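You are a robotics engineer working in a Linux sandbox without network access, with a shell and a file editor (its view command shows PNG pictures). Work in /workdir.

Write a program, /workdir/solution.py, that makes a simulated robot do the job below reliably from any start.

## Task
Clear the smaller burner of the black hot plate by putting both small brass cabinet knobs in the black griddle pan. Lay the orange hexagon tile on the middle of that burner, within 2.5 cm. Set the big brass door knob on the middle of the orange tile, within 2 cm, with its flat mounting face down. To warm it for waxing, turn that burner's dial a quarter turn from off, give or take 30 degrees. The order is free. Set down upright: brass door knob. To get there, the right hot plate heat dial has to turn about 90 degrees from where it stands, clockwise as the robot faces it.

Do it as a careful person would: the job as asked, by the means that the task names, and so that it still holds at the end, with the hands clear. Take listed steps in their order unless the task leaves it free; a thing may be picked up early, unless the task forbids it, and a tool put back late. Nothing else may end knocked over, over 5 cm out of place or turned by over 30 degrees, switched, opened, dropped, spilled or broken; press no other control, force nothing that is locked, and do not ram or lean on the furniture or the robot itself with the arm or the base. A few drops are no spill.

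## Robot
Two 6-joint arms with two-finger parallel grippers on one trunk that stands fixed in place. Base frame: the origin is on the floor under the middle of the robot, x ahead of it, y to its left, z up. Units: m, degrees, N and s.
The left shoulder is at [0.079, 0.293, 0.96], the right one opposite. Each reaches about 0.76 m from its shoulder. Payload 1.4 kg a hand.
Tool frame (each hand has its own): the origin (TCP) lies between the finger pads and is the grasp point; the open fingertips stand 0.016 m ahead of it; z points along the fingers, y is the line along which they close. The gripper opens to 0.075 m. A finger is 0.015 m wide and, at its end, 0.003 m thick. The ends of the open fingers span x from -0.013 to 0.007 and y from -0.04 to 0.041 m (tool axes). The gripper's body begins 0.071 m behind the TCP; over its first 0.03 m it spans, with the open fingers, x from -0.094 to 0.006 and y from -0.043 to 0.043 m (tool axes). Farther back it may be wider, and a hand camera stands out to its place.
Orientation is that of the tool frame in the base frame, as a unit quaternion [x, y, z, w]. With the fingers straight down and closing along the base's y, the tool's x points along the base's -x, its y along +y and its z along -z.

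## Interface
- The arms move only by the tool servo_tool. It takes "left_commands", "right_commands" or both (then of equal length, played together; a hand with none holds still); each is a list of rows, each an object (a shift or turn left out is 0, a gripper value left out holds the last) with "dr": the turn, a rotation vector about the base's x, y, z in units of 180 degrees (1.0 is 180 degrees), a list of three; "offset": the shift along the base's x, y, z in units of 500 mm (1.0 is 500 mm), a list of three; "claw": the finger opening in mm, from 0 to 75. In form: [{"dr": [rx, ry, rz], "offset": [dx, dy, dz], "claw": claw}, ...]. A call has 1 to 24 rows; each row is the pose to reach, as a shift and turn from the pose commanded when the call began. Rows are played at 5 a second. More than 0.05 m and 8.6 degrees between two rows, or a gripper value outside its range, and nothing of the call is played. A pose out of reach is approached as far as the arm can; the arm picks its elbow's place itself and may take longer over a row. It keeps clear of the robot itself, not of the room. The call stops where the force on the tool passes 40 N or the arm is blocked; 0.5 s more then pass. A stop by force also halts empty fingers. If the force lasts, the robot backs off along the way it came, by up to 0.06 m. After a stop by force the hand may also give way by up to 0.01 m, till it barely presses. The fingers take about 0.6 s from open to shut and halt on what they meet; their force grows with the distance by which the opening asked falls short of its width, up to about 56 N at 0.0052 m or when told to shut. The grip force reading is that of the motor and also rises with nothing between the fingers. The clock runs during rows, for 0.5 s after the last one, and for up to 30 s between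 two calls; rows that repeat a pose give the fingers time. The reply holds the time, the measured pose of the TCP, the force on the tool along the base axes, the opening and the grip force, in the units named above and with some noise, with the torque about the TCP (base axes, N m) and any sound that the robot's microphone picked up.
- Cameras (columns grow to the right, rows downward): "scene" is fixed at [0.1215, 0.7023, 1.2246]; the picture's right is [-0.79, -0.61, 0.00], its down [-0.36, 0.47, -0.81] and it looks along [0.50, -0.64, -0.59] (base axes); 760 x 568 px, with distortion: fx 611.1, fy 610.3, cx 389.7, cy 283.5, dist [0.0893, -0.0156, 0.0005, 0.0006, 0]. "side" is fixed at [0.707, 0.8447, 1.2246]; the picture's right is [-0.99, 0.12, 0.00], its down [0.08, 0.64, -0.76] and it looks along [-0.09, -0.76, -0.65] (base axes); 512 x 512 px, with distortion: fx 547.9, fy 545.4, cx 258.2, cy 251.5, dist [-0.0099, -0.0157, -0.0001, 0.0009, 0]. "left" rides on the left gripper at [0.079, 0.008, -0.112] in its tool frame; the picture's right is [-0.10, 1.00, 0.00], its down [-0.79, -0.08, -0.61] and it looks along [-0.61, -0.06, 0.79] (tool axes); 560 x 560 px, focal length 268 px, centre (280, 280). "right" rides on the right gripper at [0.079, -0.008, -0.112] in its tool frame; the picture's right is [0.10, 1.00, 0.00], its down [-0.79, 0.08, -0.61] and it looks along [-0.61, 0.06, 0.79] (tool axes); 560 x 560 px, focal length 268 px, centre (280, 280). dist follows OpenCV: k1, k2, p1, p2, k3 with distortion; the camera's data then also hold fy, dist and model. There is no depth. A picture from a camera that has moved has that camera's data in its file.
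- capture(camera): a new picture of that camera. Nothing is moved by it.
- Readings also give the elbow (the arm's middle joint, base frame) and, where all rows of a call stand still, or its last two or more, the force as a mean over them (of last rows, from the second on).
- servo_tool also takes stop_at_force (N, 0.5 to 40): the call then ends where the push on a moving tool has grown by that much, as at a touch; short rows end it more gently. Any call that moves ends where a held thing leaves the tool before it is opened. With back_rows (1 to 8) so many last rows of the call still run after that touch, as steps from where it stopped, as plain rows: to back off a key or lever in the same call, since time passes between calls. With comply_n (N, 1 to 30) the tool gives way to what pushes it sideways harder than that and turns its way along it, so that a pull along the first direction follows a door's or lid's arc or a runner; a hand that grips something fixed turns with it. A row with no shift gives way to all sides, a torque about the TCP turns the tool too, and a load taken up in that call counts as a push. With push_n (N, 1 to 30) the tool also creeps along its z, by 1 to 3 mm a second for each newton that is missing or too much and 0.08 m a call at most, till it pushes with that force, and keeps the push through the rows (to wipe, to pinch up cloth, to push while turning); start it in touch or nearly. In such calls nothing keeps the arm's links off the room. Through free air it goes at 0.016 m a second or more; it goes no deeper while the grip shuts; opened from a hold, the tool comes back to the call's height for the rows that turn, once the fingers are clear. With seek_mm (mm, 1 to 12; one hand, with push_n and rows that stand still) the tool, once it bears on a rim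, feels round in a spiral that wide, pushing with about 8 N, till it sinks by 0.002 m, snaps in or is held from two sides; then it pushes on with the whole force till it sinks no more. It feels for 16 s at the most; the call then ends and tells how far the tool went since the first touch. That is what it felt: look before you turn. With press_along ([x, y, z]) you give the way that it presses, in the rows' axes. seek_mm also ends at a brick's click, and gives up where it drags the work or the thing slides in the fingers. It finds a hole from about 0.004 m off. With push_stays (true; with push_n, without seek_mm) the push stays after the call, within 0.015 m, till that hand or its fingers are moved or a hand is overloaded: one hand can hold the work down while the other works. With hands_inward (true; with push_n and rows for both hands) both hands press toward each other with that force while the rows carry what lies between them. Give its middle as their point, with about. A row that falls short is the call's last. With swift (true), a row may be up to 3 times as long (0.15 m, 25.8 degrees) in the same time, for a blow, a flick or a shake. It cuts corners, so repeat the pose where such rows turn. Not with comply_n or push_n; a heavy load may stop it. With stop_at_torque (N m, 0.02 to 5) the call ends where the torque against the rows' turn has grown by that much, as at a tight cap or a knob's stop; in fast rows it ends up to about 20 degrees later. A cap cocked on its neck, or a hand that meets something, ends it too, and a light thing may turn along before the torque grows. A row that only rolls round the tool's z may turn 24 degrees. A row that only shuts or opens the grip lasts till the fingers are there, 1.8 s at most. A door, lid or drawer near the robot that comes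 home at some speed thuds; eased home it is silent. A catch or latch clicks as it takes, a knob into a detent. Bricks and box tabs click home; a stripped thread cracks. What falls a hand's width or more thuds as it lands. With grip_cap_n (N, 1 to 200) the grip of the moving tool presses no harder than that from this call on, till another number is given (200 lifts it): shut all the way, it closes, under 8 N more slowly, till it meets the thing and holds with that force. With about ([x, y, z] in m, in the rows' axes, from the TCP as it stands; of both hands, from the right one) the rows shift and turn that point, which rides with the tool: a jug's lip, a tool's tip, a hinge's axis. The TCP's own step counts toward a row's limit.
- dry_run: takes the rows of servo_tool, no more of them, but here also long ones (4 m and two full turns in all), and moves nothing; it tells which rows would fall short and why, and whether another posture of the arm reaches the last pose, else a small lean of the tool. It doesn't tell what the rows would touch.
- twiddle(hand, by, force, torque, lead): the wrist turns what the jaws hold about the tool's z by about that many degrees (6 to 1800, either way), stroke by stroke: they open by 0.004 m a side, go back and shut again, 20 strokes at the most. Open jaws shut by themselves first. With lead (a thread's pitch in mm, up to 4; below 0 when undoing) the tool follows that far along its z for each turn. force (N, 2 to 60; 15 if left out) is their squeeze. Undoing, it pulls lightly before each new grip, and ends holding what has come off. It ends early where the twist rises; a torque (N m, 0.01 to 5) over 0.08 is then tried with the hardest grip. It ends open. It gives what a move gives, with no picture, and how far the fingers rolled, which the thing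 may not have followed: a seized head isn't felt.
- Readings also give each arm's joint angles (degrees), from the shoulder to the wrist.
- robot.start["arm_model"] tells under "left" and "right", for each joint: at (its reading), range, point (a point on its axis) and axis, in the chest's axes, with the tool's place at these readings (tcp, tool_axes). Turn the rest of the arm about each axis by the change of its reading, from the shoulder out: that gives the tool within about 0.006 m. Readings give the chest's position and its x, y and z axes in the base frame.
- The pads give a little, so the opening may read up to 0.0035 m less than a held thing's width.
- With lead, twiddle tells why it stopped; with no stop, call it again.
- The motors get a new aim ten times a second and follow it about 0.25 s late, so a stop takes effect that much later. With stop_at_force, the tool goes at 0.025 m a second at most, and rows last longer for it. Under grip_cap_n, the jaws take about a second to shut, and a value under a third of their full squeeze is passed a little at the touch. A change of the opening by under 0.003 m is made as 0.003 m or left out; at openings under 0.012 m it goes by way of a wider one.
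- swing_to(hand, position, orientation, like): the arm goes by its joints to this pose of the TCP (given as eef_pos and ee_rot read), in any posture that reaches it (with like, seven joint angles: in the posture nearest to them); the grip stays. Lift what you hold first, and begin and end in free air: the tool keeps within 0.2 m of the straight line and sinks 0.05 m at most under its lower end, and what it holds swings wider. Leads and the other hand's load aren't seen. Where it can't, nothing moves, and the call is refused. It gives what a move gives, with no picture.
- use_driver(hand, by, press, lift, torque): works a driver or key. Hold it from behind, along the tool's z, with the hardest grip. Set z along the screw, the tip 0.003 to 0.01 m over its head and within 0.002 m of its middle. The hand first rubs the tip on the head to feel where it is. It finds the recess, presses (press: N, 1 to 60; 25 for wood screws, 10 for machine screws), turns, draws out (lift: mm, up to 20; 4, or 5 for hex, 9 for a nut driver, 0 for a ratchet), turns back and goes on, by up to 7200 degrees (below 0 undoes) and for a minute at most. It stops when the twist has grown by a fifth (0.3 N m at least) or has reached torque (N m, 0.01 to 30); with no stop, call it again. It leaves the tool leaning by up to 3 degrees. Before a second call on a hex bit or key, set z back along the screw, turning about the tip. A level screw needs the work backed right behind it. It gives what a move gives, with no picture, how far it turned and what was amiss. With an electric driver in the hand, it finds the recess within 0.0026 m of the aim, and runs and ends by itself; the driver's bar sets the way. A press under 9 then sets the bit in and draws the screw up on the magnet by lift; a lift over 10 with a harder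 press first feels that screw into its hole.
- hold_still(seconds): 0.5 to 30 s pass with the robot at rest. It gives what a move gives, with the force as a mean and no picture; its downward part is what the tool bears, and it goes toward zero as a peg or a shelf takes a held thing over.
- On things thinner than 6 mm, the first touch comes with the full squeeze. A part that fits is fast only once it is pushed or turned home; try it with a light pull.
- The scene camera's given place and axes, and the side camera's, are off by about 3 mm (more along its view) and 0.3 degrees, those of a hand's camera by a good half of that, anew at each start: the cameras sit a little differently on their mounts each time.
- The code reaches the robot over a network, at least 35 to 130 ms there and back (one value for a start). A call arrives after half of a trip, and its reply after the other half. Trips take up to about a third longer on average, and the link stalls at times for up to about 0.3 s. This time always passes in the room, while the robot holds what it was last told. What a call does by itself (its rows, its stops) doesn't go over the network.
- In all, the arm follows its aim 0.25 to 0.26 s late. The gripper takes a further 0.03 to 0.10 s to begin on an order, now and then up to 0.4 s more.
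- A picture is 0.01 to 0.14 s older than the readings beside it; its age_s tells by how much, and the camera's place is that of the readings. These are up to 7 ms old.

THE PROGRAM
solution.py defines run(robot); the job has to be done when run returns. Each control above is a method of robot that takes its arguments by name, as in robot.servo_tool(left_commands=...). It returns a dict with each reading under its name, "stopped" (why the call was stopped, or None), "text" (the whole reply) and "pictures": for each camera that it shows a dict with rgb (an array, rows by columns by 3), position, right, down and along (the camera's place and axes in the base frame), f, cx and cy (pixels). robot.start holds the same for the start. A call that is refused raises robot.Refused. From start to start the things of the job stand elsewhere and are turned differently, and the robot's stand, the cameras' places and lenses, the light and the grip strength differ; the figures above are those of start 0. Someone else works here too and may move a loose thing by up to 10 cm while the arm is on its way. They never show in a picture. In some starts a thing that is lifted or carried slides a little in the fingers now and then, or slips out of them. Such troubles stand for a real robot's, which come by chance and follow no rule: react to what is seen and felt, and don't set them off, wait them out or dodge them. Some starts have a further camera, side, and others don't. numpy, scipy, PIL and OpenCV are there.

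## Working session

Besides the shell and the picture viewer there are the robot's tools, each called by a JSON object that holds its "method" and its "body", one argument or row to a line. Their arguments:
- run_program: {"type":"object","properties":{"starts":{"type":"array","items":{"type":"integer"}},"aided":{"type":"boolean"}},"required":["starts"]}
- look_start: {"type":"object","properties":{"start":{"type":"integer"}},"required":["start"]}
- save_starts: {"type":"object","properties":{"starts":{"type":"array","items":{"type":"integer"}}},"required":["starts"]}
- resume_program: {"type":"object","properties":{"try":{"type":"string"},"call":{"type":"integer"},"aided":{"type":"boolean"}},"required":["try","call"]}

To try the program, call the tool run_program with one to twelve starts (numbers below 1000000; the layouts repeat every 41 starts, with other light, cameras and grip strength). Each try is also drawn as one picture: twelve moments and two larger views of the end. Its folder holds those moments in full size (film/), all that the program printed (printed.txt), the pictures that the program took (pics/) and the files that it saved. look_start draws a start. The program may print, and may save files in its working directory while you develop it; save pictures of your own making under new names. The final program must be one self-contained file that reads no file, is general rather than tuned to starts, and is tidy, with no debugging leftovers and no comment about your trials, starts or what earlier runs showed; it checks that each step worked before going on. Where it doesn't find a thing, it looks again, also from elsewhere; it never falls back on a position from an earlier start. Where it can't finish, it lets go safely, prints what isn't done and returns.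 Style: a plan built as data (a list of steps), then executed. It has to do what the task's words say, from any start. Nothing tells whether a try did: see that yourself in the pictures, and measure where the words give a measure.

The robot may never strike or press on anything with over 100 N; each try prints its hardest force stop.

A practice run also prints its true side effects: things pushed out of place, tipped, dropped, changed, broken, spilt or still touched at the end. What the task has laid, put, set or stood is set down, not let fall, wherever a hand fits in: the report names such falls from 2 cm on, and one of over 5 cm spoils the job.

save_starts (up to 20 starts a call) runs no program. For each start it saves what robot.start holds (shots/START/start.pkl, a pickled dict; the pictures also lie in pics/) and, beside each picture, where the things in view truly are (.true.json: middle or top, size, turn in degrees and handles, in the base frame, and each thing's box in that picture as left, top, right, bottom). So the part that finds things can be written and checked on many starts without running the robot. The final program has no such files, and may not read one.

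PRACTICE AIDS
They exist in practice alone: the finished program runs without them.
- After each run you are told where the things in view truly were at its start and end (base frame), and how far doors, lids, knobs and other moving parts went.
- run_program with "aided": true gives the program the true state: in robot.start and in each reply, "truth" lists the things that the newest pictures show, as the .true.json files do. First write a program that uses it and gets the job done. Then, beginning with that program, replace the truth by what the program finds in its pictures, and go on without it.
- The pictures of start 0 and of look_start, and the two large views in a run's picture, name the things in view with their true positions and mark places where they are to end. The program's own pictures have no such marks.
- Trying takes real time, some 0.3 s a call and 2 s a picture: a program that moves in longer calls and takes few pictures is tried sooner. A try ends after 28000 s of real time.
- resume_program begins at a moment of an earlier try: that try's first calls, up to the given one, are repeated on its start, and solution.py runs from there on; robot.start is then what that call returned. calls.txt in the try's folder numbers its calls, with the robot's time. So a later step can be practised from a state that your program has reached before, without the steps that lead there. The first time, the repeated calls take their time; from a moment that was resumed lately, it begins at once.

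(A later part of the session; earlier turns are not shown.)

```bash
cd /workdir/dev && cat mk.sh && wc -l p?.py wrap.py && ./mk.sh && python -m pyflakes ../solution.py; cat p1.py p2.py
```

```text
#!/bin/bash
cd /workdir/dev; cat p[1-9].py > ../solution.py; [ "$1" = clean ] || cat wrap.py >> ../solution.py; python -m pyflakes ../solution.py 2>/dev/null; python -c "import ast;ast.parse(open('/workdir/solution.py').read())"; wc -l ../solution.py
  139 p1.py
  180 p2.py
   79 p3.py
  191 p4.py
  224 p5.py
  167 p6.py
  335 p7.py
  219 p8.py
  260 p9.py
    2 pm.py
   30 pv.py
   78 wrap.py
 1904 total
1872 ../solution.py
"""Clear the small burner, lay the tile on it, stand the door knob on the tile and turn the burner's dial.

Lengths are in metres and angles in degrees. Positions are in the robot's base frame unless said otherwise.
"""
from contextlib import suppress
from dataclasses import dataclass, replace

import cv2
import numpy as np
from scipy.spatial.transform import Rotation

X, Y, Z = np.eye(3)


class Trouble(Exception):
    """A step did not go as planned."""


# ---------------------------------------------------------------- geometry and arm kinematics

SIDES = {"left": 1, "right": -1}
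UPPER_ARM, FOREARM, WRIST_LINK, WRIST_KINK = 0.264, 0.2522, 0.074, 13.76
WRIST_TO_TCP = np.array([0.044, 0.0, 0.1663])
JOINT_LOW = np.array([-100.0, -85.0, 7.0, -86.0, -86.0, -116.0])
JOINT_HIGH = np.array([100.0, 116.5, 135.0, 86.0, 86.0, 116.0])
LEAN = FOREARM / (UPPER_ARM + FOREARM)
BEND_ALONE = np.array([0.0, -LEAN, 1.0, LEAN - 1, 0.0, 0.0])
LEAST_GIVE = 1.5


def turn(axis, degrees):
    """Rotation matrices about axis 0, 1 or 2, one for each angle."""
    angle = np.radians(degrees)
    matrix = np.zeros(np.shape(angle) + (3, 3))
    i, j = (axis + 1) % 3, (axis + 2) % 3
    matrix[..., axis, axis] = 1
    matrix[..., i, i] = matrix[..., j, j] = np.cos(angle)
    matrix[..., j, i] = np.sin(angle)
    matrix[..., i, j] = -np.sin(angle)
    return matrix


def spin(vector):
    """The rotation matrix of a rotation vector in degrees."""
    return Rotation.from_rotvec(vector, degrees=True).as_matrix()


def spin_between(start, end):
    """The rotation vector in degrees that turns the axes start into the axes end."""
    return Rotation.from_matrix(end @ np.swapaxes(start, -1, -2)).as_rotvec(degrees=True)


def attitude(heading, pitch, roll=0.0):
    """Tool axes for fingers that point along heading, pitch below level; at roll 0 they close level."""
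    return turn(2, heading) @ turn(1, 90 + np.asarray(pitch)) @ turn(2, roll)


def level(heading):
    return turn(2, heading)[..., 0]


def heading_of(vector):
    return np.degrees(np.arctan2(vector[..., 1], vector[..., 0]))


def square_to(vector):
    """Two unit vectors at right angles to a vector and to each other."""
    return np.linalg.svd([vector])[2][1:]


def flat_distance(a, b):
    return np.linalg.norm((np.asarray(a) - b)[..., :2], axis=-1)


def arm_base(side):
    return np.array([0.06, 0.3 * SIDES[side], 0.96])


def skeleton(base, joints):
    """Shoulder, elbow, first wrist joint, second wrist joint and the tool's axes."""
    swivel, lift, bend, nod, wag, roll = np.moveaxis(np.asarray(joints, float), -1, 0)
    plane = turn(2, swivel)
    hand = plane @ turn(1, lift + bend + WRIST_KINK + nod)
    shoulder = base + 0.02 * plane[..., 0]
    elbow = shoulder + UPPER_ARM * (plane @ turn(1, lift))[..., 2]
    wrist = elbow + FOREARM * (plane @ turn(1, lift + bend))[..., 2]
    return shoulder, elbow, wrist, wrist + WRIST_LINK * hand[..., 2], hand @ turn(0, wag) @ turn(2, roll)


def forward(base, joints):
    """The TCP and the tool's axes at these joint angles."""
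    *_, wrist, axes = skeleton(base, joints)
    return wrist + axes @ WRIST_TO_TCP, axes


def elbow_give(shift, joints):
    """The part of a base shift that lies along the arm, in square degrees of the elbow's bend.

    The elbow bends by this over its angle to make up that part, which leaves a stretched arm too short.
    """
    along = (turn(2, joints[..., 0]) @ turn(1, joints[..., 1] + LEAN * joints[..., 2]))[..., 2]
    return np.abs((shift * along).sum(-1)) * (1 / UPPER_ARM + 1 / FOREARM) * np.degrees(1) ** 2


def shortened(shift, joints):
    """The joint angles that show how far an arm with a shifted base truly reaches."""
    give = elbow_give(shift, joints)
    bend = np.maximum(joints[..., 2], np.sqrt(give))
    return joints + (np.hypot(bend, give / bend) - joints[..., 2])[..., None] * BEND_ALONE


def lengthened(shift, joints):
    """The inverse of shortened."""
    give, square = elbow_give(shift, joints), joints[..., 2] ** 2 / 2
    bend = np.sqrt(np.maximum(square + np.sqrt(np.maximum(square ** 2 - give ** 2, 0)), LEAST_GIVE * give))
    return joints + (bend - joints[..., 2])[..., None] * BEND_ALONE


def inverse(base, tcp, axes, offset, shift=0.0):
    """The joint angles that come nearest to tool poses, and how much farther the arm could reach (below 0: too far).

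    The joints' ranges are moved by the offset; the base stands off its true place by the shift.
    """
    wrist = tcp - axes @ WRIST_TO_TCP - base
    swivel = heading_of(wrist)
    rest = turn(2, -swivel) @ axes
    slope = np.arctan2(rest[..., 0, 2], rest[..., 2, 2]) % (2 * np.pi)
    wag = -np.arcsin(np.clip(rest[..., 1, 2], -1, 1))
    roll = np.arctan2(rest[..., 1, 0], rest[..., 1, 1])
    out = np.hypot(wrist[..., 0], wrist[..., 1]) - 0.02 - WRIST_LINK * np.sin(slope)
    up = wrist[..., 2] - WRIST_LINK * np.cos(slope)
    span, aim = np.hypot(out, up), np.degrees(np.arctan2(out, up)) % 360
    give = elbow_give(shift, np.stack([swivel, aim, 0 * aim], -1))
    least = np.maximum(np.clip((aim - JOINT_HIGH[1] - offset[1]) / LEAN, JOINT_LOW[2], 150), np.sqrt(LEAST_GIVE * give))
    longest = np.abs(UPPER_ARM + FOREARM * np.exp(1j * np.radians(np.hypot(least, give / least))))
    bend = np.arccos(np.maximum((np.minimum(span, longest) ** 2 - UPPER_ARM ** 2 - FOREARM ** 2) / (2 * UPPER_ARM * FOREARM), -1))
    lift = np.radians(aim) - np.arctan2(FOREARM * np.sin(bend), UPPER_ARM + FOREARM * np.cos(bend))
    nod = slope - lift - bend - np.radians(WRIST_KINK)
    return np.stack([swivel, *np.degrees([lift, bend, nod, wag, roll])], -1), longest - span


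# ---------------------------------------------------------------- pictures

NEAR, FAR, ALL_ROUND = 1, -1, 0
DARK, BRIGHT, EITHER = 1, -1, 0
SHAPE_DOUBT, MARK_DOUBT = 0.0012, 0.003


class View:
    """A picture without lens distortion, its camera's place (eye) and axes (right, down, along as columns)."""

    def __init__(self, picture):
        self.focal = np.array([picture["f"], picture.get("fy", picture["f"])])
        self.middle = np.array([picture["cx"], picture["cy"]]) - 0.5
        lens = np.array([[self.focal[0], 0, self.middle[0]], [0, self.focal[1], self.middle[1]], [0, 0, 1]])
        dist = np.array(picture.get("dist", np.zeros(5)), float)
        rgb = np.ascontiguousarray(picture["rgb"][..., :3], np.uint8)
        self.size = np.array(rgb.shape[1::-1])
        inside = cv2.undistort(np.full(rgb.shape[:2], 255, np.uint8), lens, dist) // 250
        self.free = cv2.erode(inside, np.ones((7, 7), np.uint8), borderValue=0)
        self.eye = np.array(picture["position"], float)
        self.axes = Rotation.from_matrix(np.transpose([picture["right"], picture["down"], picture["along"]])).as_matrix()
        rgb = cv2.GaussianBlur(cv2.undistort(rgb, lens, dist).astype(np.float32), (0, 0), 0.6)
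        self.tone = np.sqrt(rgb.mean(-1) + 4)
        self.colours, self.blue = self.colour_maps(rgb); self.rgb = rgb
        self.plain = (1 - sum(self.colours.values())) * (rgb.max(-1) < 240)

    @staticmethod
    def colour_maps(rgb):
        """How surely each pixel is brass or orange, and how surely blue, once the light's colour cast is taken out."""
        high = rgb.max(-1)
        grey = (high < 245) & (high - rgb.min(-1) < 0.33 * high)
        white = rgb[grey & (high >= np.percentile(high[grey], 75))].mean(0)
        red, green, blue = np.moveaxis(rgb / white, -1, 0)
        warm = np.clip(((red - blue) / (red + 0.08) - 0.16) / 0.24, 0, 1)
        yellow = np.clip(((green - blue) / np.maximum(red - blue, 0.01) - 0.42) / 0.14, 0, 1)
        colours = {"brass": warm * yellow * (green < 1.05 * red), "orange": warm * (1 - yellow) * (green > 0.3 * red)}
        return colours, np.clip(((blue - red) / (blue + 0.08) - 0.08) / 0.3, 0, 1)

    def pixels(self, points, eye=None, axes=None):
        """Where points show; those behind the camera land far outside the picture."""
        local = (points - (self.eye if eye is None else eye)) @ (self.axes if axes is None else axes)
        depth = local[..., 2:]
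        return np.where(depth > 0.01, local[..., :2] / np.maximum(depth, 0.01) * self.focal + self.middle, -1e4)

    def rays(self, pixels):
        flat = (pixels - self.middle) / self.focal
        return np.concatenate([flat, np.ones_like(flat[..., :1])], -1) @ self.axes.T

    def at_height(self, pixel, height):
        ray = self.rays(pixel)
        return self.eye + ray * (height - self.eye[2]) / min(ray[2], -1e-3)

    def sample(self, image, pixels):
        """The image at these pixels; beyond the picture its border, which is never free."""
        column, row = np.moveaxis(np.clip(np.rint(pixels), 0, self.size - 1).astype(int), -1, 0)
        return image[row, column]

    def cover(self, points):
        """Leave out what the convex hull of these points hides."""
        pixels = self.pixels(points)
        pixels = pixels[np.abs(pixels).max(-1) < 9e3]
        if len(pixels) > 2:
            cv2.fillConvexPoly(self.free, cv2.convexHull(pixels.astype(np.int32)), 0)

    def edge_field(self, blur):
        """For each pixel the way toward the brighter side, and the edge's way without that sign (angle doubled)."""
        grey = cv2.GaussianBlur(self.tone, (0, 0), 1.0)
        slope = (cv2.Sobel(grey, -1, 1, 0) + 1j * cv2.Sobel(grey, -1, 0, 1)) / 8
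        way = slope / (np.abs(slope) + 1e-6)
        crest = cv2.Canny(np.int16(slope.real * 1000), np.int16(slope.imag * 1000), 60, 120, L2gradient=True) > 0
        strength = np.minimum(np.abs(slope), 0.5) * crest * self.free
        parts = np.stack([way * strength, way ** 2 * strength], -1).astype(np.complex64)
        return cv2.GaussianBlur(parts.view(np.float32), (0, 0), blur).view(np.complex64)

    def nearest_edges(self, marks, reach):
        """How far the best edge lies outside each traced mark, in pixels, and how much it counts."""
        steps = np.arange(-reach - 1, reach + 1.01, 0.5)
        pixels, outward, contrast = marks[:, None, :2], marks[:, None, 2:4], marks[:, 4:5]
        profile = 0
        for shift in (-2, 0, 2):
            places = (pixels + steps[:, None] * outward + shift * outward[..., ::-1] * [-1, 1]).astype(np.float32)
            profile = profile + cv2.remap(self.tone, places, None, cv2.INTER_LINEAR, borderMode=cv2.BORDER_REPLICATE) / 3
        rise = profile[:, 2:] - profile[:, :-2]
        rise = np.where(contrast == EITHER, np.abs(rise), rise * contrast)
        before, here, after = rise[:, :-2], rise[:, 1:-1], rise[:, 2:]
        merit = here * (here >= before) * (here >= after) * np.exp(-0.5 * (steps[2:-2] / reach) ** 2)
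        best = np.arange(len(marks)), merit.argmax(1)
        fine = 0.25 * (before[best] - after[best]) / np.minimum(before[best] - 2 * here[best] + after[best], -1e-6)
        found = merit[best] > 0
        return steps[2:-2][best[1]] + fine * found, np.clip((here[best] - 0.12) / 0.4, 0, 1) * found


def grid(*axes):
    return np.stack(np.meshgrid(*axes, indexing="ij"), -1).reshape(-1, len(axes))


def circle(radius, height=0.0, count=16):
    return radius * level(np.arange(count) * 360 / count) + height * Z


def rectangle(front, back, right, left, height=0.0):
    return np.array([(front, right, height), (back, right, height), (back, left, height), (front, left, height)])


def placed(points, poses):
    """Points of a thing's own frame, for poses given as x, y, z and heading."""
    poses = np.asarray(poses, float)
    return points @ np.swapaxes(turn(2, poses[..., 3]), -1, -2) + poses[..., None, :3]


def outline(corners, shows=ALL_ROUND, inside=EITHER, spacing=0.01, closed=True):
    """Marks along a level polygon that runs anticlockwise.

    Each holds a point, one just ahead of it, on which side of the thing it shows and how the inside looks.
    """
    corners = np.asarray(corners, float)
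    marks = []
    for start, end in list(zip(corners, np.roll(corners, -1, 0)))[:None if closed else -1]:
        length = np.linalg.norm(end - start)
        count = max(int(length / spacing), 1)
        for part in (np.arange(count) + 0.5) / count:
            point = start + part * (end - start)
            marks.append([*point, *(point + 0.0005 * (end - start) / length), shows, inside])
    return np.array(marks)


def trace(marks, poses, view, eye=None, axes=None):
    """For each pose and mark: its pixel (far outside if hidden), the way outward, the inside's look, pixels a metre."""
    points, ahead = placed(marks[:, :3], poses), placed(marks[:, 3:6], poses)
    way, sight = ahead - points, (view.eye if eye is None else eye) - points
    shown = (way[..., 1] * sight[..., 0] - way[..., 0] * sight[..., 1]) * marks[:, 6] >= 0
    pixels = view.pixels(points, eye, axes)
    outward = (view.pixels(ahead, eye, axes) - pixels)[..., ::-1] * [-1, 1]
    outward /= np.linalg.norm(outward, axis=-1, keepdims=True) + 1e-9
    return np.dstack([np.where(shown[..., None], pixels, -1e4), outward, np.broadcast_to(marks[:, 7], shown.shape),
                      view.focal[0] / np.linalg.norm(sight, axis=-1)])


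def edge_scores(views, draw, trials, blur):
    """For each trial, how well the marks that draw(view, trials) traces lie on edges."""
    scores = np.zeros(len(trials))
    for view in views:
        ways = view.edge_field(blur)
        for batch in np.array_split(np.arange(len(trials)), len(trials) // 1000 + 1):
            marks = draw(view, trials[batch])
            back = marks[..., 2] - 1j * marks[..., 3]
            seen = view.sample(ways, marks[..., :2])
            match = np.where(marks[..., 4] == EITHER, seen[..., 1] * back ** 2, seen[..., 0] * back * marks[..., 4])
            scores[batch] += match.real.sum(-1)
    return scores


def fit_edges(views, draw, prior, spread, guess, reaches=(6, 4, 2.5, 2)):
    """Fit values, with a prior and its covariance, so that the traced marks lie on edges.

    Returns the values, their covariance, how many marks found an edge and how many were in sight.
    """
    values = np.array(guess, float)
    firmness = np.linalg.inv(spread)
    nudges = np.sqrt(np.diag(spread)) / 100
    for reach in reaches:
        found = [np.zeros((0, len(values) + 3))]
        for view in views:
            marks = draw(view, values + np.r_[[0 * nudges], np.diag(nudges)])
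            marks = marks[:, view.sample(view.free, marks[..., :2]).all(0)]
            if marks.size:
                slopes = ((marks[1:, :, :2] - marks[0, :, :2]) * marks[0, :, 2:4]).sum(-1).T / nudges
                found.append(np.column_stack([*view.nearest_edges(marks[0], reach + 1), marks[0, :, 5], slopes]))
        found = np.concatenate(found)
        misses, weights, scales, slopes = *found[:, :3].T, found[:, 3:]
        change = np.zeros(len(values))
        for width in np.maximum(reach / np.array([1, 2, 3, 3]), 1):
            trust = weights / (1 + ((misses - slopes @ change) / np.maximum(width, SHAPE_DOUBT * scales)) ** 2) ** 2
            pull = slopes.T * trust / (1 + (MARK_DOUBT * scales) ** 2)
            covariance = np.linalg.inv(pull @ slopes + firmness)
            change = covariance @ (pull @ misses + firmness @ (prior - values))
        values = values + change
    return values, covariance, trust.sum(), len(trust)
python3.13: No module named pyflakes
```

```bash
cd /workdir/dev && cat p3.py p4.py
```

```text
# ---------------------------------------------------------------- clearance

BEAM_MIDDLE, BEAM_HALF = np.array([0.0, 0.0, 0.824]), np.array([0.15, 0.42, 0.028])


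def hand_balls(opening):
    """Balls (x, y, z, radius; tool axes) that cover the hand, its camera first, with the room they should keep."""
    body = [(0.086, 0.0, -0.122, 0.021), (0.02, 0.0, -0.12, 0.01), (0.05, 0.0, -0.12, 0.01)]
    body += [(-0.044, 0.0, z, 0.036) for z in (-0.11, -0.15, -0.185)]
    body += [(x, y, z, 0.005) for x in (0.006, -0.044, -0.094) for y in (-0.043, 0, 0.043) for z in (-0.071, -0.09)]
    finger = np.array([(x, y, 0.016 - back, 0.04 * back) for back in (0.0, 0.012, 0.025, 0.04, 0.058, 0.076)
                       for x in (0.006, -0.008 - back / 2, -0.008 - back) for y in (0, 0.003 + 0.28 * back)])
    finger[:, 1] += opening / 2
    return np.r_[body, finger, finger * [1, -1, 1, 1]]


@dataclass
class Solid:
    """An upright box (two half sizes), cylinder (one) or tube (with a hollow) that the arms keep clear of."""
    centre: np.ndarray
    half: tuple
    top: float
    heading: float = 0.0
    hollow: float = 0.0

    def rim_distance(self, points):
        """The level distance of points from the outline, below 0 inside."""
        local = (points - self.centre) @ turn(2, self.heading)[:, :2]
        if len(self.half) == 2:
            over = np.abs(local) - self.half
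            return np.linalg.norm(np.maximum(over, 0), axis=-1) + np.minimum(over.max(-1), 0)
        radius = np.linalg.norm(local, axis=-1)
        return np.maximum(radius - self.half[0], self.hollow - radius) if self.hollow else radius - self.half[0]

    def distance(self, points):
        aside, above = self.rim_distance(points), points[..., 2] - self.top
        return np.hypot(np.maximum(aside, 0), np.maximum(above, 0)) + np.minimum(np.maximum(aside, above), 0)


def arm_balls(base, joints, balls):
    """The middles and radii of the balls on the tool, then of those that cover the arm up to the elbow."""
    _, elbow, wrist, knuckle, axes = skeleton(base, joints)
    tool = (knuckle + axes @ WRIST_TO_TCP)[..., None, :] + balls[:, :3] @ np.swapaxes(axes, -1, -2)
    links = [(wrist + knuckle) / 2] + [wrist + (elbow - wrist) * part for part in np.linspace(0, 1, 5)]
    return np.concatenate([tool, np.stack(links, -2)], -2), np.r_[balls[:, 3], 0.045, 0.052, 0.04, 0.044, 0.052, 0.065]


def clearance(base, joints, balls, solids):
    """The least room between the arm, with these balls on its tool, and the solids."""
    points, radii = arm_balls(base, joints, balls)
    return np.min([(solid.distance(points) - radii).min(-1) for solid in solids], axis=0)


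def body_clearance(base, joints, balls):
    """The least room to the beam that bears the arms, and between the hand's camera and the upper arm."""
    points, radii = arm_balls(base, joints, balls)
    beam = np.linalg.norm(np.maximum(np.abs(points - BEAM_MIDDLE) - BEAM_HALF, 0), axis=-1) - radii
    shoulder, elbow = skeleton(base, joints)[:2]
    upper_arm = np.linalg.norm(np.linspace(shoulder, elbow, 9) - points[..., 0, :], axis=-1).min(0) - 0.058
    return np.minimum(beam.min(-1), upper_arm)


def support(solids, points):
    """The height of the highest solid under points."""
    return np.max([np.where(solid.rim_distance(points) < 0, solid.top, -1) for solid in solids], axis=0)


def even(solids, spots, radius):
    """Whether the support is at one height for that far round each spot."""
    return (support(solids, spots[:, None] + circle(radius)) == support(solids, spots)[:, None]).all(1)


def in_sight(points, eye, solids):
    """Which points none of the solids hides from an eye."""
    way = eye - points
    rays = points + np.arange(0.01, 0.3, 0.01)[:, None, None] / np.maximum(np.linalg.norm(way, axis=-1, keepdims=True), 0.3) * way
    return np.min([solid.distance(rays).min(0) for solid in solids], axis=0) > -0.002


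# ---------------------------------------------------------------- driving an arm

FRICTION_LAG = np.array([0.2, 0.8, 0.35, 0.3, 0.22, 0.22])
STILL = np.array([0.3, 0.3, 0.3, 0.4, 0.4, 0.5])
SOFTNESS = np.array([0.8, 0.8, 0.6, 4.0, 4.0, 4.0])
MOST_SAG = np.array([0.4, 0.7, 1.0, 1.3, 0.6, 0.7])
POSTURE_LEEWAY = np.array([0.0, 1.5, 0.0, 0.0, 0.0, 0.0])


class Arm:
    """One arm. Its hand truly is where it would be with offsets on the read joint angles and a shifted base.

    The pictures reveal both. The arm is driven by these corrected angles; its links stand in the posture
    that takes the hand to the same pose from the unshifted base.
    """

    def __init__(self, robot, side):
        self.robot, self.side = robot, side
        self.reply = robot.start
        self.base = self.read_base = arm_base(side)
        self.offset = np.zeros(6)
        self.sag = np.zeros(6)
        self.sense = np.zeros(6)
        self.load = 0.0
        self.body_gap = 0.014
        self.aim = self.read_pose()
        self.target = self.read_joints()

    def reading(self, name):
        return self.reply[f"{self.side}_{name}"]

    def read_pose(self):
        return np.array(self.reading("eef_pos")), Rotation.from_quat(self.reading("ee_rot")).as_matrix()

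    def read_joints(self):
        angles, mirror = self.reading("joint angles"), -SIDES[self.side]
        return np.array([mirror * angles[0], angles[1], angles[3] - WRIST_KINK, angles[4],
                         mirror * (angles[5] - 90), mirror * angles[6]])

    def opening(self):
        return self.reading("gripper_width")

    def corrected(self, read):
        return shortened(self.base - self.read_base, read + self.offset)

    def as_read(self, joints):
        return lengthened(self.base - self.read_base, joints) - self.offset

    def joints(self):
        return self.corrected(self.read_joints())

    def sent(self):
        """The joint angles that the arm was last sent to."""
        return self.corrected(self.target)

    def pose(self):
        """Where the TCP and the tool's axes truly are."""
        tcp, axes = self.read_pose()
        read_tcp, read_axes = forward(self.read_base, self.read_joints())
        true_tcp, true_axes = forward(self.base, self.joints())
        return tcp + true_tcp - read_tcp, true_axes @ read_axes.T @ axes

    def goal(self):
        return forward(self.base, self.sent())

    def reach(self, tcp, axes):
        return inverse(self.base, tcp, axes, self.offset, self.base - self.read_base)

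    def solve(self, tcp, axes):
        return self.reach(tcp, axes)[0]

    def posture(self, tcp, axes):
        """The angles at which the joints truly stand for poses, and how much farther the links could reach."""
        return inverse(self.read_base, tcp, axes, POSTURE_LEEWAY)

    def within_reach(self, joints):
        """The same joint angles, drawn in where the links could not follow."""
        return self.solve(*forward(self.read_base, self.posture(*forward(self.base, joints))[0]))

    def room(self, joints, balls, solids):
        """The room that is left at these joint angles. The robot guards its own body by the read ones."""
        return np.minimum(clearance(self.read_base, self.posture(*forward(self.base, joints))[0], balls, solids),
                          body_clearance(self.read_base, self.as_read(joints), balls) - self.body_gap)

    def halted(self, why):
        """Take up the thread where the arm has got to, and give up the move."""
        self.target, self.sense = self.read_joints(), np.zeros(6)
        self.aim = forward(self.read_base, self.target + self.sag)
        raise Trouble(f"the {self.side} arm {why}")

    def short_rows(self, path):
        """The same path, with further rows where a step would be too long."""
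        path = np.r_[[self.target], path]
        tcp, axes = forward(self.read_base, path)
        lengths = np.maximum(np.linalg.norm(np.diff(tcp, axis=0), axis=1) / 0.036,
                             np.linalg.norm(spin_between(axes[:-1], axes[1:]), axis=1) / 7)
        return np.concatenate([np.linspace(start, end, int(length) + 2)[1:] for start, end, length in zip(path, path[1:], lengths)])

    def follow(self, path, claw=None, load=None, learn=True, **options):
        """Play joint angles as rows, leading each joint by its friction, its sag and the load (N) taken on."""
        path, poses = self.short_rows(self.as_read(self.within_reach(np.array(path)))), []
        loads = np.linspace(self.load, self.load if load is None else load, len(path) + 1)[1:]
        for target, self.load in zip(path, loads):
            self.sense = np.clip(self.sense + (target - self.target) / STILL, -1, 1)
            self.target = target
            levers = (forward(self.base, target + np.degrees(0.001) * np.eye(6))[0] - forward(self.base, target)[0])[:, 2] / 0.001
            droop = self.sag + self.load * levers * SOFTNESS
            command = target + droop + FRICTION_LAG * self.sense
            command[2] = max(command[2], JOINT_LOW[2] - 1)
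            command = np.clip(command, JOINT_LOW - 1.4, JOINT_HIGH + 1.4)
            poses.append(forward(self.read_base, command))
        for first in range(0, len(poses), 24):
            rows = [{"offset": ((tcp - self.aim[0]) / 0.5).tolist(), "dr": (spin_between(self.aim[1], axes) / 180).tolist()}
                    for tcp, axes in poses[first:first + 24]]
            if claw is not None:
                rows[0]["claw"] = float(claw) * 1000
            try:
                self.reply = self.robot.servo_tool(**{f"{self.side}_commands": rows}, **options)
            except self.robot.Refused as refusal:
                self.halted(f"may not move so: {refusal}")
            self.aim = poses[first + len(rows) - 1]
            if self.reply["stopped"] and "grip_cap_n" in options and "left the tool" in self.reply["stopped"]:
                self.aim = self.read_pose()
            elif self.reply["stopped"]:
                self.halted(f"was stopped: {self.reply['stopped']}")
            if "would meet" in self.reply["text"]:
                self.body_gap += 0.008
                self.halted("came too near the robot itself")
            if np.linalg.norm(self.read_pose()[0] - self.aim[0]) > 0.05:
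                self.halted("fell short")
        if learn:
            if np.linalg.norm(self.pose()[0] - self.goal()[0]) > 0.02:
                self.halted("is not where it was sent")
            lag = command - self.read_joints() - droop
            slack = FRICTION_LAG * (1 - np.abs(self.sense))
            surplus = lag - FRICTION_LAG * self.sense
            self.sag = np.clip(self.sag + 0.5 * (surplus - np.clip(surplus, -slack, slack)), -MOST_SAG, MOST_SAG)

    def swing(self, *route, **options):
        """Go through these joint angles, all joints in step."""
        path = []
        for start, end in zip([self.sent(), *route], route):
            tcp, axes = forward(self.base, np.linspace(start, end, 21))
            rows = 20 * max(np.linalg.norm(np.diff(tcp, axis=0), axis=1).max() / 0.03,
                            np.linalg.norm(spin_between(axes[:-1], axes[1:]), axis=1).max() / 6.5)
            path.extend(start + eased(rows)[:, None] * (end - start))
        self.follow(path, **options)

    def straight(self, tcp, axes=None, step=0.008):
        """Joint angles along a straight line to a pose."""
        start, start_axes = self.goal()
        twist = np.zeros(3) if axes is None else spin_between(start_axes, axes)
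        parts = eased(max(np.linalg.norm(tcp - start) / step, np.linalg.norm(twist) / 4))[:, None]
        return self.solve(start + parts * (tcp - start), spin(parts * twist) @ start_axes)

    def glide(self, tcp, axes=None, step=0.008, **options):
        self.follow(self.straight(tcp, axes, step), **options)

    def settle(self, tcp, axes, tolerance=0.0015, limit=0.03, tries=4):
        """Take out what is left of the error, mostly with the light joints. Returns the last error."""
        for _ in range(tries):
            now, now_axes = self.pose()
            if np.linalg.norm(tcp - now) < tolerance:
                break
            if np.linalg.norm(tcp - now) > limit:
                raise Trouble(f"the {self.side} hand did not get to its place")
            joints = self.joints()
            still, still_axes = forward(self.base, joints)
            moved, moved_axes = forward(self.base, joints + 0.1 * np.eye(6))
            effect = np.c_[(moved - still) * 1000, spin_between(still_axes, moved_axes) * 0.6].T * 10
            error = np.r_[(tcp - now) * 1000, spin_between(now_axes, axes) * 0.6]
            effort = np.diag([0.6, 2.0, 0.6, 0.3, 0.3, 0.2])
            change = np.linalg.lstsq(np.r_[effect, effort], np.r_[error, np.zeros(6)], rcond=None)[0]
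            change = np.clip(change, -2.5, 2.5)
            self.target = self.read_joints()
            self.follow(joints + [[0.5], [1.0]] * change)
        return tcp - self.pose()[0]

    def grip(self, opening, force=200):
        """Move the fingers alone. The joints lose their lead, as they would creep on after it."""
        self.sense = np.zeros(6)
        self.follow([self.sent()] * 4, claw=opening, learn=False, grip_cap_n=force)


def eased(rows):
    """Parts of a move, from just above 0 to 1, that slow down toward the end; none is longer than 1 / rows."""
    count = int(rows * 1.2) + 2
    speed = np.minimum(np.arange(count, 0, -1) / 3, 1) * np.minimum(np.arange(1, count + 1) / 2, 1)
    return np.cumsum(speed) / speed.sum()
```

```bash
cd /workdir/dev && cat p5.py
```

```text
# ---------------------------------------------------------------- the work place

# Heights are above the counter. The hot plate's own frame starts under the middle of its smaller burner,
# with x away from the dials and y toward the bigger burner.
COUNTER_HEIGHT = 0.44
PLATE_TOP, RING_TOP, BURNER_TOP, PAN_FLOOR, PAN_TOP = 0.0616, 0.0655, 0.075, 0.0795, 0.091
BURNER_RADIUS, RING_RADIUS, PAN_RADIUS, PAN_FLOOR_RADIUS = 0.0725, 0.0805, 0.125, 0.103
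BIG_BURNER = np.array([0.0, 0.25, 0.0])
PLATE_LID = rectangle(-0.1248, 0.1238, -0.124, 0.374, PLATE_TOP)
PLATE_FOOT = rectangle(-0.1348, 0.1217, -0.1226, 0.373, 0.0097)
DIAL_FOOT, DIAL_AXIS, DIAL_WIDTH = np.array([-0.138, 0.0, 0.0375]), np.array([0.977, 0.0, -0.21]), 0.034
DIAL_RIM = DIAL_FOOT + circle(0.016, count=24) @ turn(1, -78).T
LANDMARKS = {
    "plate": np.r_[outline(PLATE_LID, FAR, DARK), outline(PLATE_FOOT, NEAR, DARK, closed=False),
                   outline(PLATE_FOOT[[3, 0]], NEAR, BRIGHT, closed=False),
                   outline(circle(RING_RADIUS, RING_TOP, 72), NEAR, BRIGHT)],
    "dials": np.r_[outline(DIAL_RIM, inside=BRIGHT), outline(DIAL_RIM + BIG_BURNER, inside=BRIGHT)],
    "pan": np.r_[outline(circle(PAN_RADIUS, PAN_TOP, 72), FAR), outline(circle(PAN_RADIUS, PAN_TOP, 36), NEAR, BRIGHT, 1)],
    "counter": outline([0.9 * Y, 0 * Y], inside=BRIGHT, closed=False),
    "counter's end": outline([0 * X, 0.45 * X], inside=BRIGHT, closed=False),
}
# Where the poses of the landmarks and the errors of the cameras and joints stand among the fitted values.
SLOTS = {"plate": [0, 1, 2, 3], "dials": [0, 1, 2, 3], "pan": [4, 5, 2, 3], "counter": [6, 7, 2, 8], "counter's end": [6, 7, 2, 8],
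         "scene": np.arange(9, 15), "side": np.arange(15, 21), "left": np.arange(21, 27), "right": np.arange(27, 33),
         "left play": np.arange(33, 39), "right play": np.arange(39, 45),
         "left base": np.arange(45, 48), "right base": np.arange(48, 51)}
POSE_DOUBT = [0.015, 0.015, 0.003, 3.0, 0.01, 0.01, 0.01, 0.01, 1.0]
CAMERA_DOUBT = [0.004] * 3 + [0.3] * 3
JOINT_DOUBT = [0.4, 0.3, 0.3, 2.8, 1.8, 2.8]
JOINT_PLAY = [0.2, 0.2, 0.25, 0.35, 0.3, 0.3]
BASE_DOUBT = [0.003] * 3
FIRST_SPREAD = np.diag(np.r_[POSE_DOUBT, 2 * CAMERA_DOUBT, 2 * JOINT_DOUBT, 2 * JOINT_PLAY, 2 * BASE_DOUBT] ** 2)
HOME, HOME_ERROR = np.array([0.0, 33.0, 80.0, 53.0, 0.0, 0.0]), np.array([0.005, 0.002, 0.002])
FLEX = np.array([0.0, 0.0, 0.5, 0.8, 0.0, 0.0])
# How a hand's camera may sit off its given place (along its own axes), and the edges of a finger that tell (tool axes).
MOUNT_SHIFTS, MOUNT_DOUBT = grid(*[np.linspace(-0.0048, 0.0048, 25)] * 2, np.linspace(-0.009, 0.009, 31)), [0.0015, 0.0015, 0.003]
FINGER_EDGES = (np.array([(-0.0439, 0.0014, -0.029), (-0.0058, -0.0004, 0.0132)]),
                np.array([(0.0061, 0.0027, 0.0122), (0.006, 0.0073, -0.0127), (0.006, 0.0181, -0.0384)]))


def arm_errors(side, values, joints):
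    """The shifted base of an arm, and the offsets on these read joint angles, that give its hand's true pose.

    Each joint has a lasting offset, some play, and flexes under the weight of the next link.
    The base is shifted so that the lasting offsets leave the TCP nearly in its place in the home posture.
    """
    lasting, play, shift = (values[..., SLOTS[side + part]] for part in ("", " play", " base"))
    base = arm_base(side) + HOME_ERROR * [1, SIDES[side], 1] + shift + forward(0, HOME)[0] - forward(0, HOME + lasting)[0]
    slopes = np.cumsum(joints) - joints[0] + WRIST_KINK * (np.arange(6) > 2)
    return base, lasting + play + FLEX * np.sin(np.radians(slopes))


def hand_hulls(opening):
    """Convex sets of points (tool axes) round the fingers and the gripper's body."""
    finger = np.array([[0.008, -0.001, 0.018], [-0.014, -0.001, 0.018], [0.008, 0.005, 0.018], [0.008, -0.001, -0.066],
                       [0.008, 0.03, -0.066], [0.008, 0.03, -0.05], [-0.085, -0.001, -0.055], [-0.085, 0.02, -0.055]])
    finger += opening / 2 * Y
    return [finger, finger * [1, -1, 1], grid([0.008, -0.09], [-0.058, 0.058], [-0.057, -0.085]),
            grid([0.0, -0.088], [-0.044, 0.044], [-0.08, -0.17])]


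class Site:
    """The hot plate, the pan and the counter, fitted together with the errors of the cameras and the joints."""

    def __init__(self, robot, arms):
        self.robot, self.arms = robot, arms
        self.values = np.zeros(len(FIRST_SPREAD))
        self.spread = FIRST_SPREAD.copy()
        self.last_looked = {side: arm.read_joints() for side, arm in arms.items()}
        self.mount_scores = dict.fromkeys(arms, -0.05 * np.square(MOUNT_SHIFTS / MOUNT_DOUBT).sum(1))
        self.fixed = [name for name in robot.start["pictures"] if name not in arms]

    def pose(self, landmark):
        return self.values[SLOTS[landmark]]

    def point(self, local, landmark="plate"):
        return placed(np.atleast_2d(local), self.pose(landmark)).reshape(np.shape(local))

    def local(self, points):
        """Points in the hot plate's own frame."""
        pose = self.pose("plate")
        return (points - pose[:3]) @ turn(2, pose[3])

    def solids(self):
        """What stands in the arms' way, by name. An oven with things on it adjoins the counter's right end."""
        _, _, floor, heading = self.pose("plate")
        along, pan = self.pose("counter")[3], self.pose("pan")[:3]
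        return {
            "counter": Solid(self.point([0.26, 0.7, 0], "counter"), (0.26, 0.7), floor, along),
            "oven": Solid(self.point([0.26, -0.3, 0], "counter"), (0.26, 0.3), floor + 0.3, along),
            "things on the oven": Solid(self.point([0.29, -0.3, 0], "counter"), (0.23, 0.295), floor + 0.47, along),
            "plate": Solid(self.point(PLATE_LID.mean(0)), tuple(np.ptp(PLATE_LID, axis=0)[:2] / 2), floor + PLATE_TOP, heading),
            "ring": Solid(self.point(0 * Z), (RING_RADIUS,), floor + RING_TOP),
            "burner": Solid(self.point(0 * Z), (BURNER_RADIUS,), floor + BURNER_TOP),
            "pan": Solid(pan, (PAN_FLOOR_RADIUS,), floor + PAN_FLOOR),
            "pan rim": Solid(pan, (PAN_RADIUS,), floor + PAN_TOP, hollow=PAN_FLOOR_RADIUS),
        }

    def view(self, camera):
        """A new picture, placed as well as is known, with the arms masked out."""
        view = View(self.robot.capture(camera=camera)["pictures"][camera])
        view.camera, view.mount = camera, (view.eye, view.axes)
        if camera in self.arms:
            view.joints = self.arms[camera].read_joints()
            tcp, axes = forward(arm_base(camera), view.joints)
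            view.mount = (view.eye - tcp) @ axes, axes.T @ view.axes
            self.check_mount(view, self.arms[camera])
        view.eye, view.axes = self.camera_pose(view, self.values)
        for side, arm in self.arms.items():
            tcp, axes = arm.pose()
            for hull in hand_hulls(arm.opening()):
                view.cover(tcp + hull @ axes.T)
            if side != camera:
                bones = skeleton(arm.read_base, arm.posture(tcp, axes)[0])[:4]
                for ends in zip(bones, bones[1:]):
                    view.cover((np.array(ends)[:, None] + 0.06 * np.r_[np.eye(3), -np.eye(3)]).reshape(-1, 3))
        view.plain *= view.free
        return view

    def check_mount(self, view, arm):
        """Gather evidence of where a hand's camera sits, from where the open fingers show in its picture."""
        if arm.opening() < 0.04:
            return
        tcp, tool = arm.read_pose()
        eye, axes = (view.eye - tcp) @ tool, tool.T @ view.axes
        marks = np.concatenate([outline((edge + arm.opening() / 2 * Y) * [1, side, 1], spacing=0.004, closed=False)
                                for edge in FINGER_EDGES for side in (1, -1)])
        poses = -MOUNT_SHIFTS @ axes.T @ np.eye(3, 4)
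        scores = edge_scores([view], lambda view, trials: trace(marks, trials, view, eye, axes), poses, 1.0)
        self.mount_scores[arm.side] = self.mount_scores[arm.side] + scores

    def camera_pose(self, view, values):
        eye, axes = view.mount
        if view.camera not in self.arms:
            errors = values[..., SLOTS[view.camera]]
            return eye + errors[..., :3], spin(errors[..., 3:]) @ axes
        base, offset = arm_errors(view.camera, values, view.joints)
        tcp, tool = forward(base, shortened(base - arm_base(view.camera), view.joints + offset))
        return tcp + tool @ (eye + axes @ MOUNT_SHIFTS[self.mount_scores[view.camera].argmax()]), tool @ axes

    def tracer(self, views, landmarks=LANDMARKS, thin=1):
        """A function that traces the landmarks in one of these views for trials of all the values."""
        screens = [self.solids()[name] for name in ("plate", "pan", "pan rim")]
        marks = {(view, name): LANDMARKS[name][in_sight(self.point(LANDMARKS[name][:, :3], name), view.eye, screens)][::thin]
                 for view in views for name in landmarks}

        def draw(view, trials):
            eye, axes = self.camera_pose(view, trials)
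            return np.concatenate([trace(marks[view, name], trials[:, SLOTS[name]], view, eye[:, None], axes)
                                   for name in landmarks], axis=1)
        return draw

    def adopt(self, values, spread, views):
        self.values, self.spread = values, spread
        for side, arm in self.arms.items():
            arm.base, arm.offset = arm_errors(side, values, arm.read_joints())
        for view in views:
            view.eye, view.axes = self.camera_pose(view, values)

    def align(self, view, landmarks, trials=5000):
        """Search as widely as the doubt goes for the values that explain a picture, then fit them.

        Returns the share of the marks in sight that found their edge.
        """
        views = [view]
        draw, sketch = self.tracer(views, landmarks), self.tracer(views, landmarks, thin=3)
        random, root = np.random.default_rng(0), np.linalg.cholesky(self.spread)
        steps = np.zeros((1, len(self.values)))
        for blur, width, kept in ((8, 1.2, 400), (4, 0.35, 150), (2.5, 0.18, 60), (1.5, 0.1, 30)):
            steps = steps[random.integers(len(steps), size=trials)] + width * random.normal(size=(trials, len(self.values)))
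            steps = steps[np.argsort(-edge_scores(views, sketch, self.values + steps @ root.T, blur))[:kept * trials // 5000]]
        fits = [fit_edges(views, draw, self.values, self.spread, self.values + root @ step) for step in (0 * steps[0], *steps[::3])]
        values, spread, found, sought = max(fits, key=lambda fit: fit[2] - np.square(np.linalg.solve(root, fit[0] - self.values)).sum() / 2)
        self.adopt(values, spread, views)
        return found / (sought + 10)

    def refit(self, views, landmarks):
        """Fit all values afresh to these views."""
        prior = np.where(np.arange(len(self.values)) < len(POSE_DOUBT), self.values, 0)
        self.adopt(*fit_edges(views, self.tracer(views, landmarks), prior, FIRST_SPREAD, self.values, (4, 3, 2))[:2], views)

    def search(self, views, landmark, places):
        """Put a landmark at that one of these places in the hot plate's frame where its outline shows best."""
        poses = np.c_[self.point(places), np.full(len(places), self.pose("plate")[3])]
        scores = edge_scores(views, lambda view, trials: trace(LANDMARKS[landmark], trials, view), poses, 1.5)
        self.values[SLOTS[landmark]] = poses[scores.argmax()]

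    def find_plate(self, views):
        body = np.r_[outline(PLATE_LID, FAR, DARK, 0.04), outline(PLATE_FOOT, NEAR, DARK, 0.04)]
        rings = np.r_[outline(circle(BURNER_RADIUS, BURNER_TOP, 12), spacing=1),
                      outline(circle(PAN_RADIUS, PAN_TOP) + BIG_BURNER, spacing=1)]
        poses = grid(np.arange(0.3, 0.85, 0.015), np.arange(-0.65, 0.5, 0.015), [COUNTER_HEIGHT], np.arange(-60, 61, 4))
        scores = edge_scores(views, lambda view, trials: trace(body, trials, view), poses, 5)
        best = np.argsort(-scores)[:3000]
        scores = scores[best] + edge_scores(views, lambda view, trials: trace(rings, trials, view), poses[best], 4)
        self.values[SLOTS["plate"]] = poses[best[scores.argmax()]]
        self.values[SLOTS["pan"][:2]] = self.point(BIG_BURNER)[:2]

    def survey(self, fixed, hands):
        """Find the landmarks and the arms' errors from scratch. Returns whether the hands' pictures bear them out."""
        self.adopt(np.zeros(len(FIRST_SPREAD)), FIRST_SPREAD.copy(), fixed + hands)
        self.find_plate(fixed)
        for view in fixed:
            self.align(view, ["plate"])
        self.search(fixed, "pan", BIG_BURNER + grid(*[np.arange(-0.06, 0.061, 0.003)] * 2, [0]))
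        self.search(fixed, "counter", grid(np.arange(-0.45, -0.14, 0.002), [-0.3], [0]))
        self.refit(fixed, ["plate", "pan", "counter"])
        shares = [self.align(view, ["plate", "pan", "counter"]) for view in hands]
        self.search(fixed + hands, "counter's end", grid([self.local(self.pose("counter")[:3])[0]], np.arange(-0.8, -0.2, 0.002), [0]))
        self.refit(fixed + hands, LANDMARKS)
        return min(shares) > 0.38

    def update(self, view, afresh=False):
        """Let a new picture of a hand's camera correct that arm's joint offsets; afresh, little is taken as known."""
        lasting, play = SLOTS[view.camera], SLOTS[f"{view.camera} play"]
        kept = np.ones(len(self.values))
        kept[play] = 0.8 * np.exp(-np.abs(view.joints - self.last_looked[view.camera]).max() / 30)
        self.values = kept * self.values
        self.spread = self.spread * np.outer(kept, kept) + FIRST_SPREAD * (1 - kept ** 2)
        self.spread[lasting, lasting] += afresh * np.square(JOINT_DOUBT) / 2
        self.last_looked[view.camera] = view.joints
        return self.align(view, LANDMARKS, 5000 if afresh else 2000)
```

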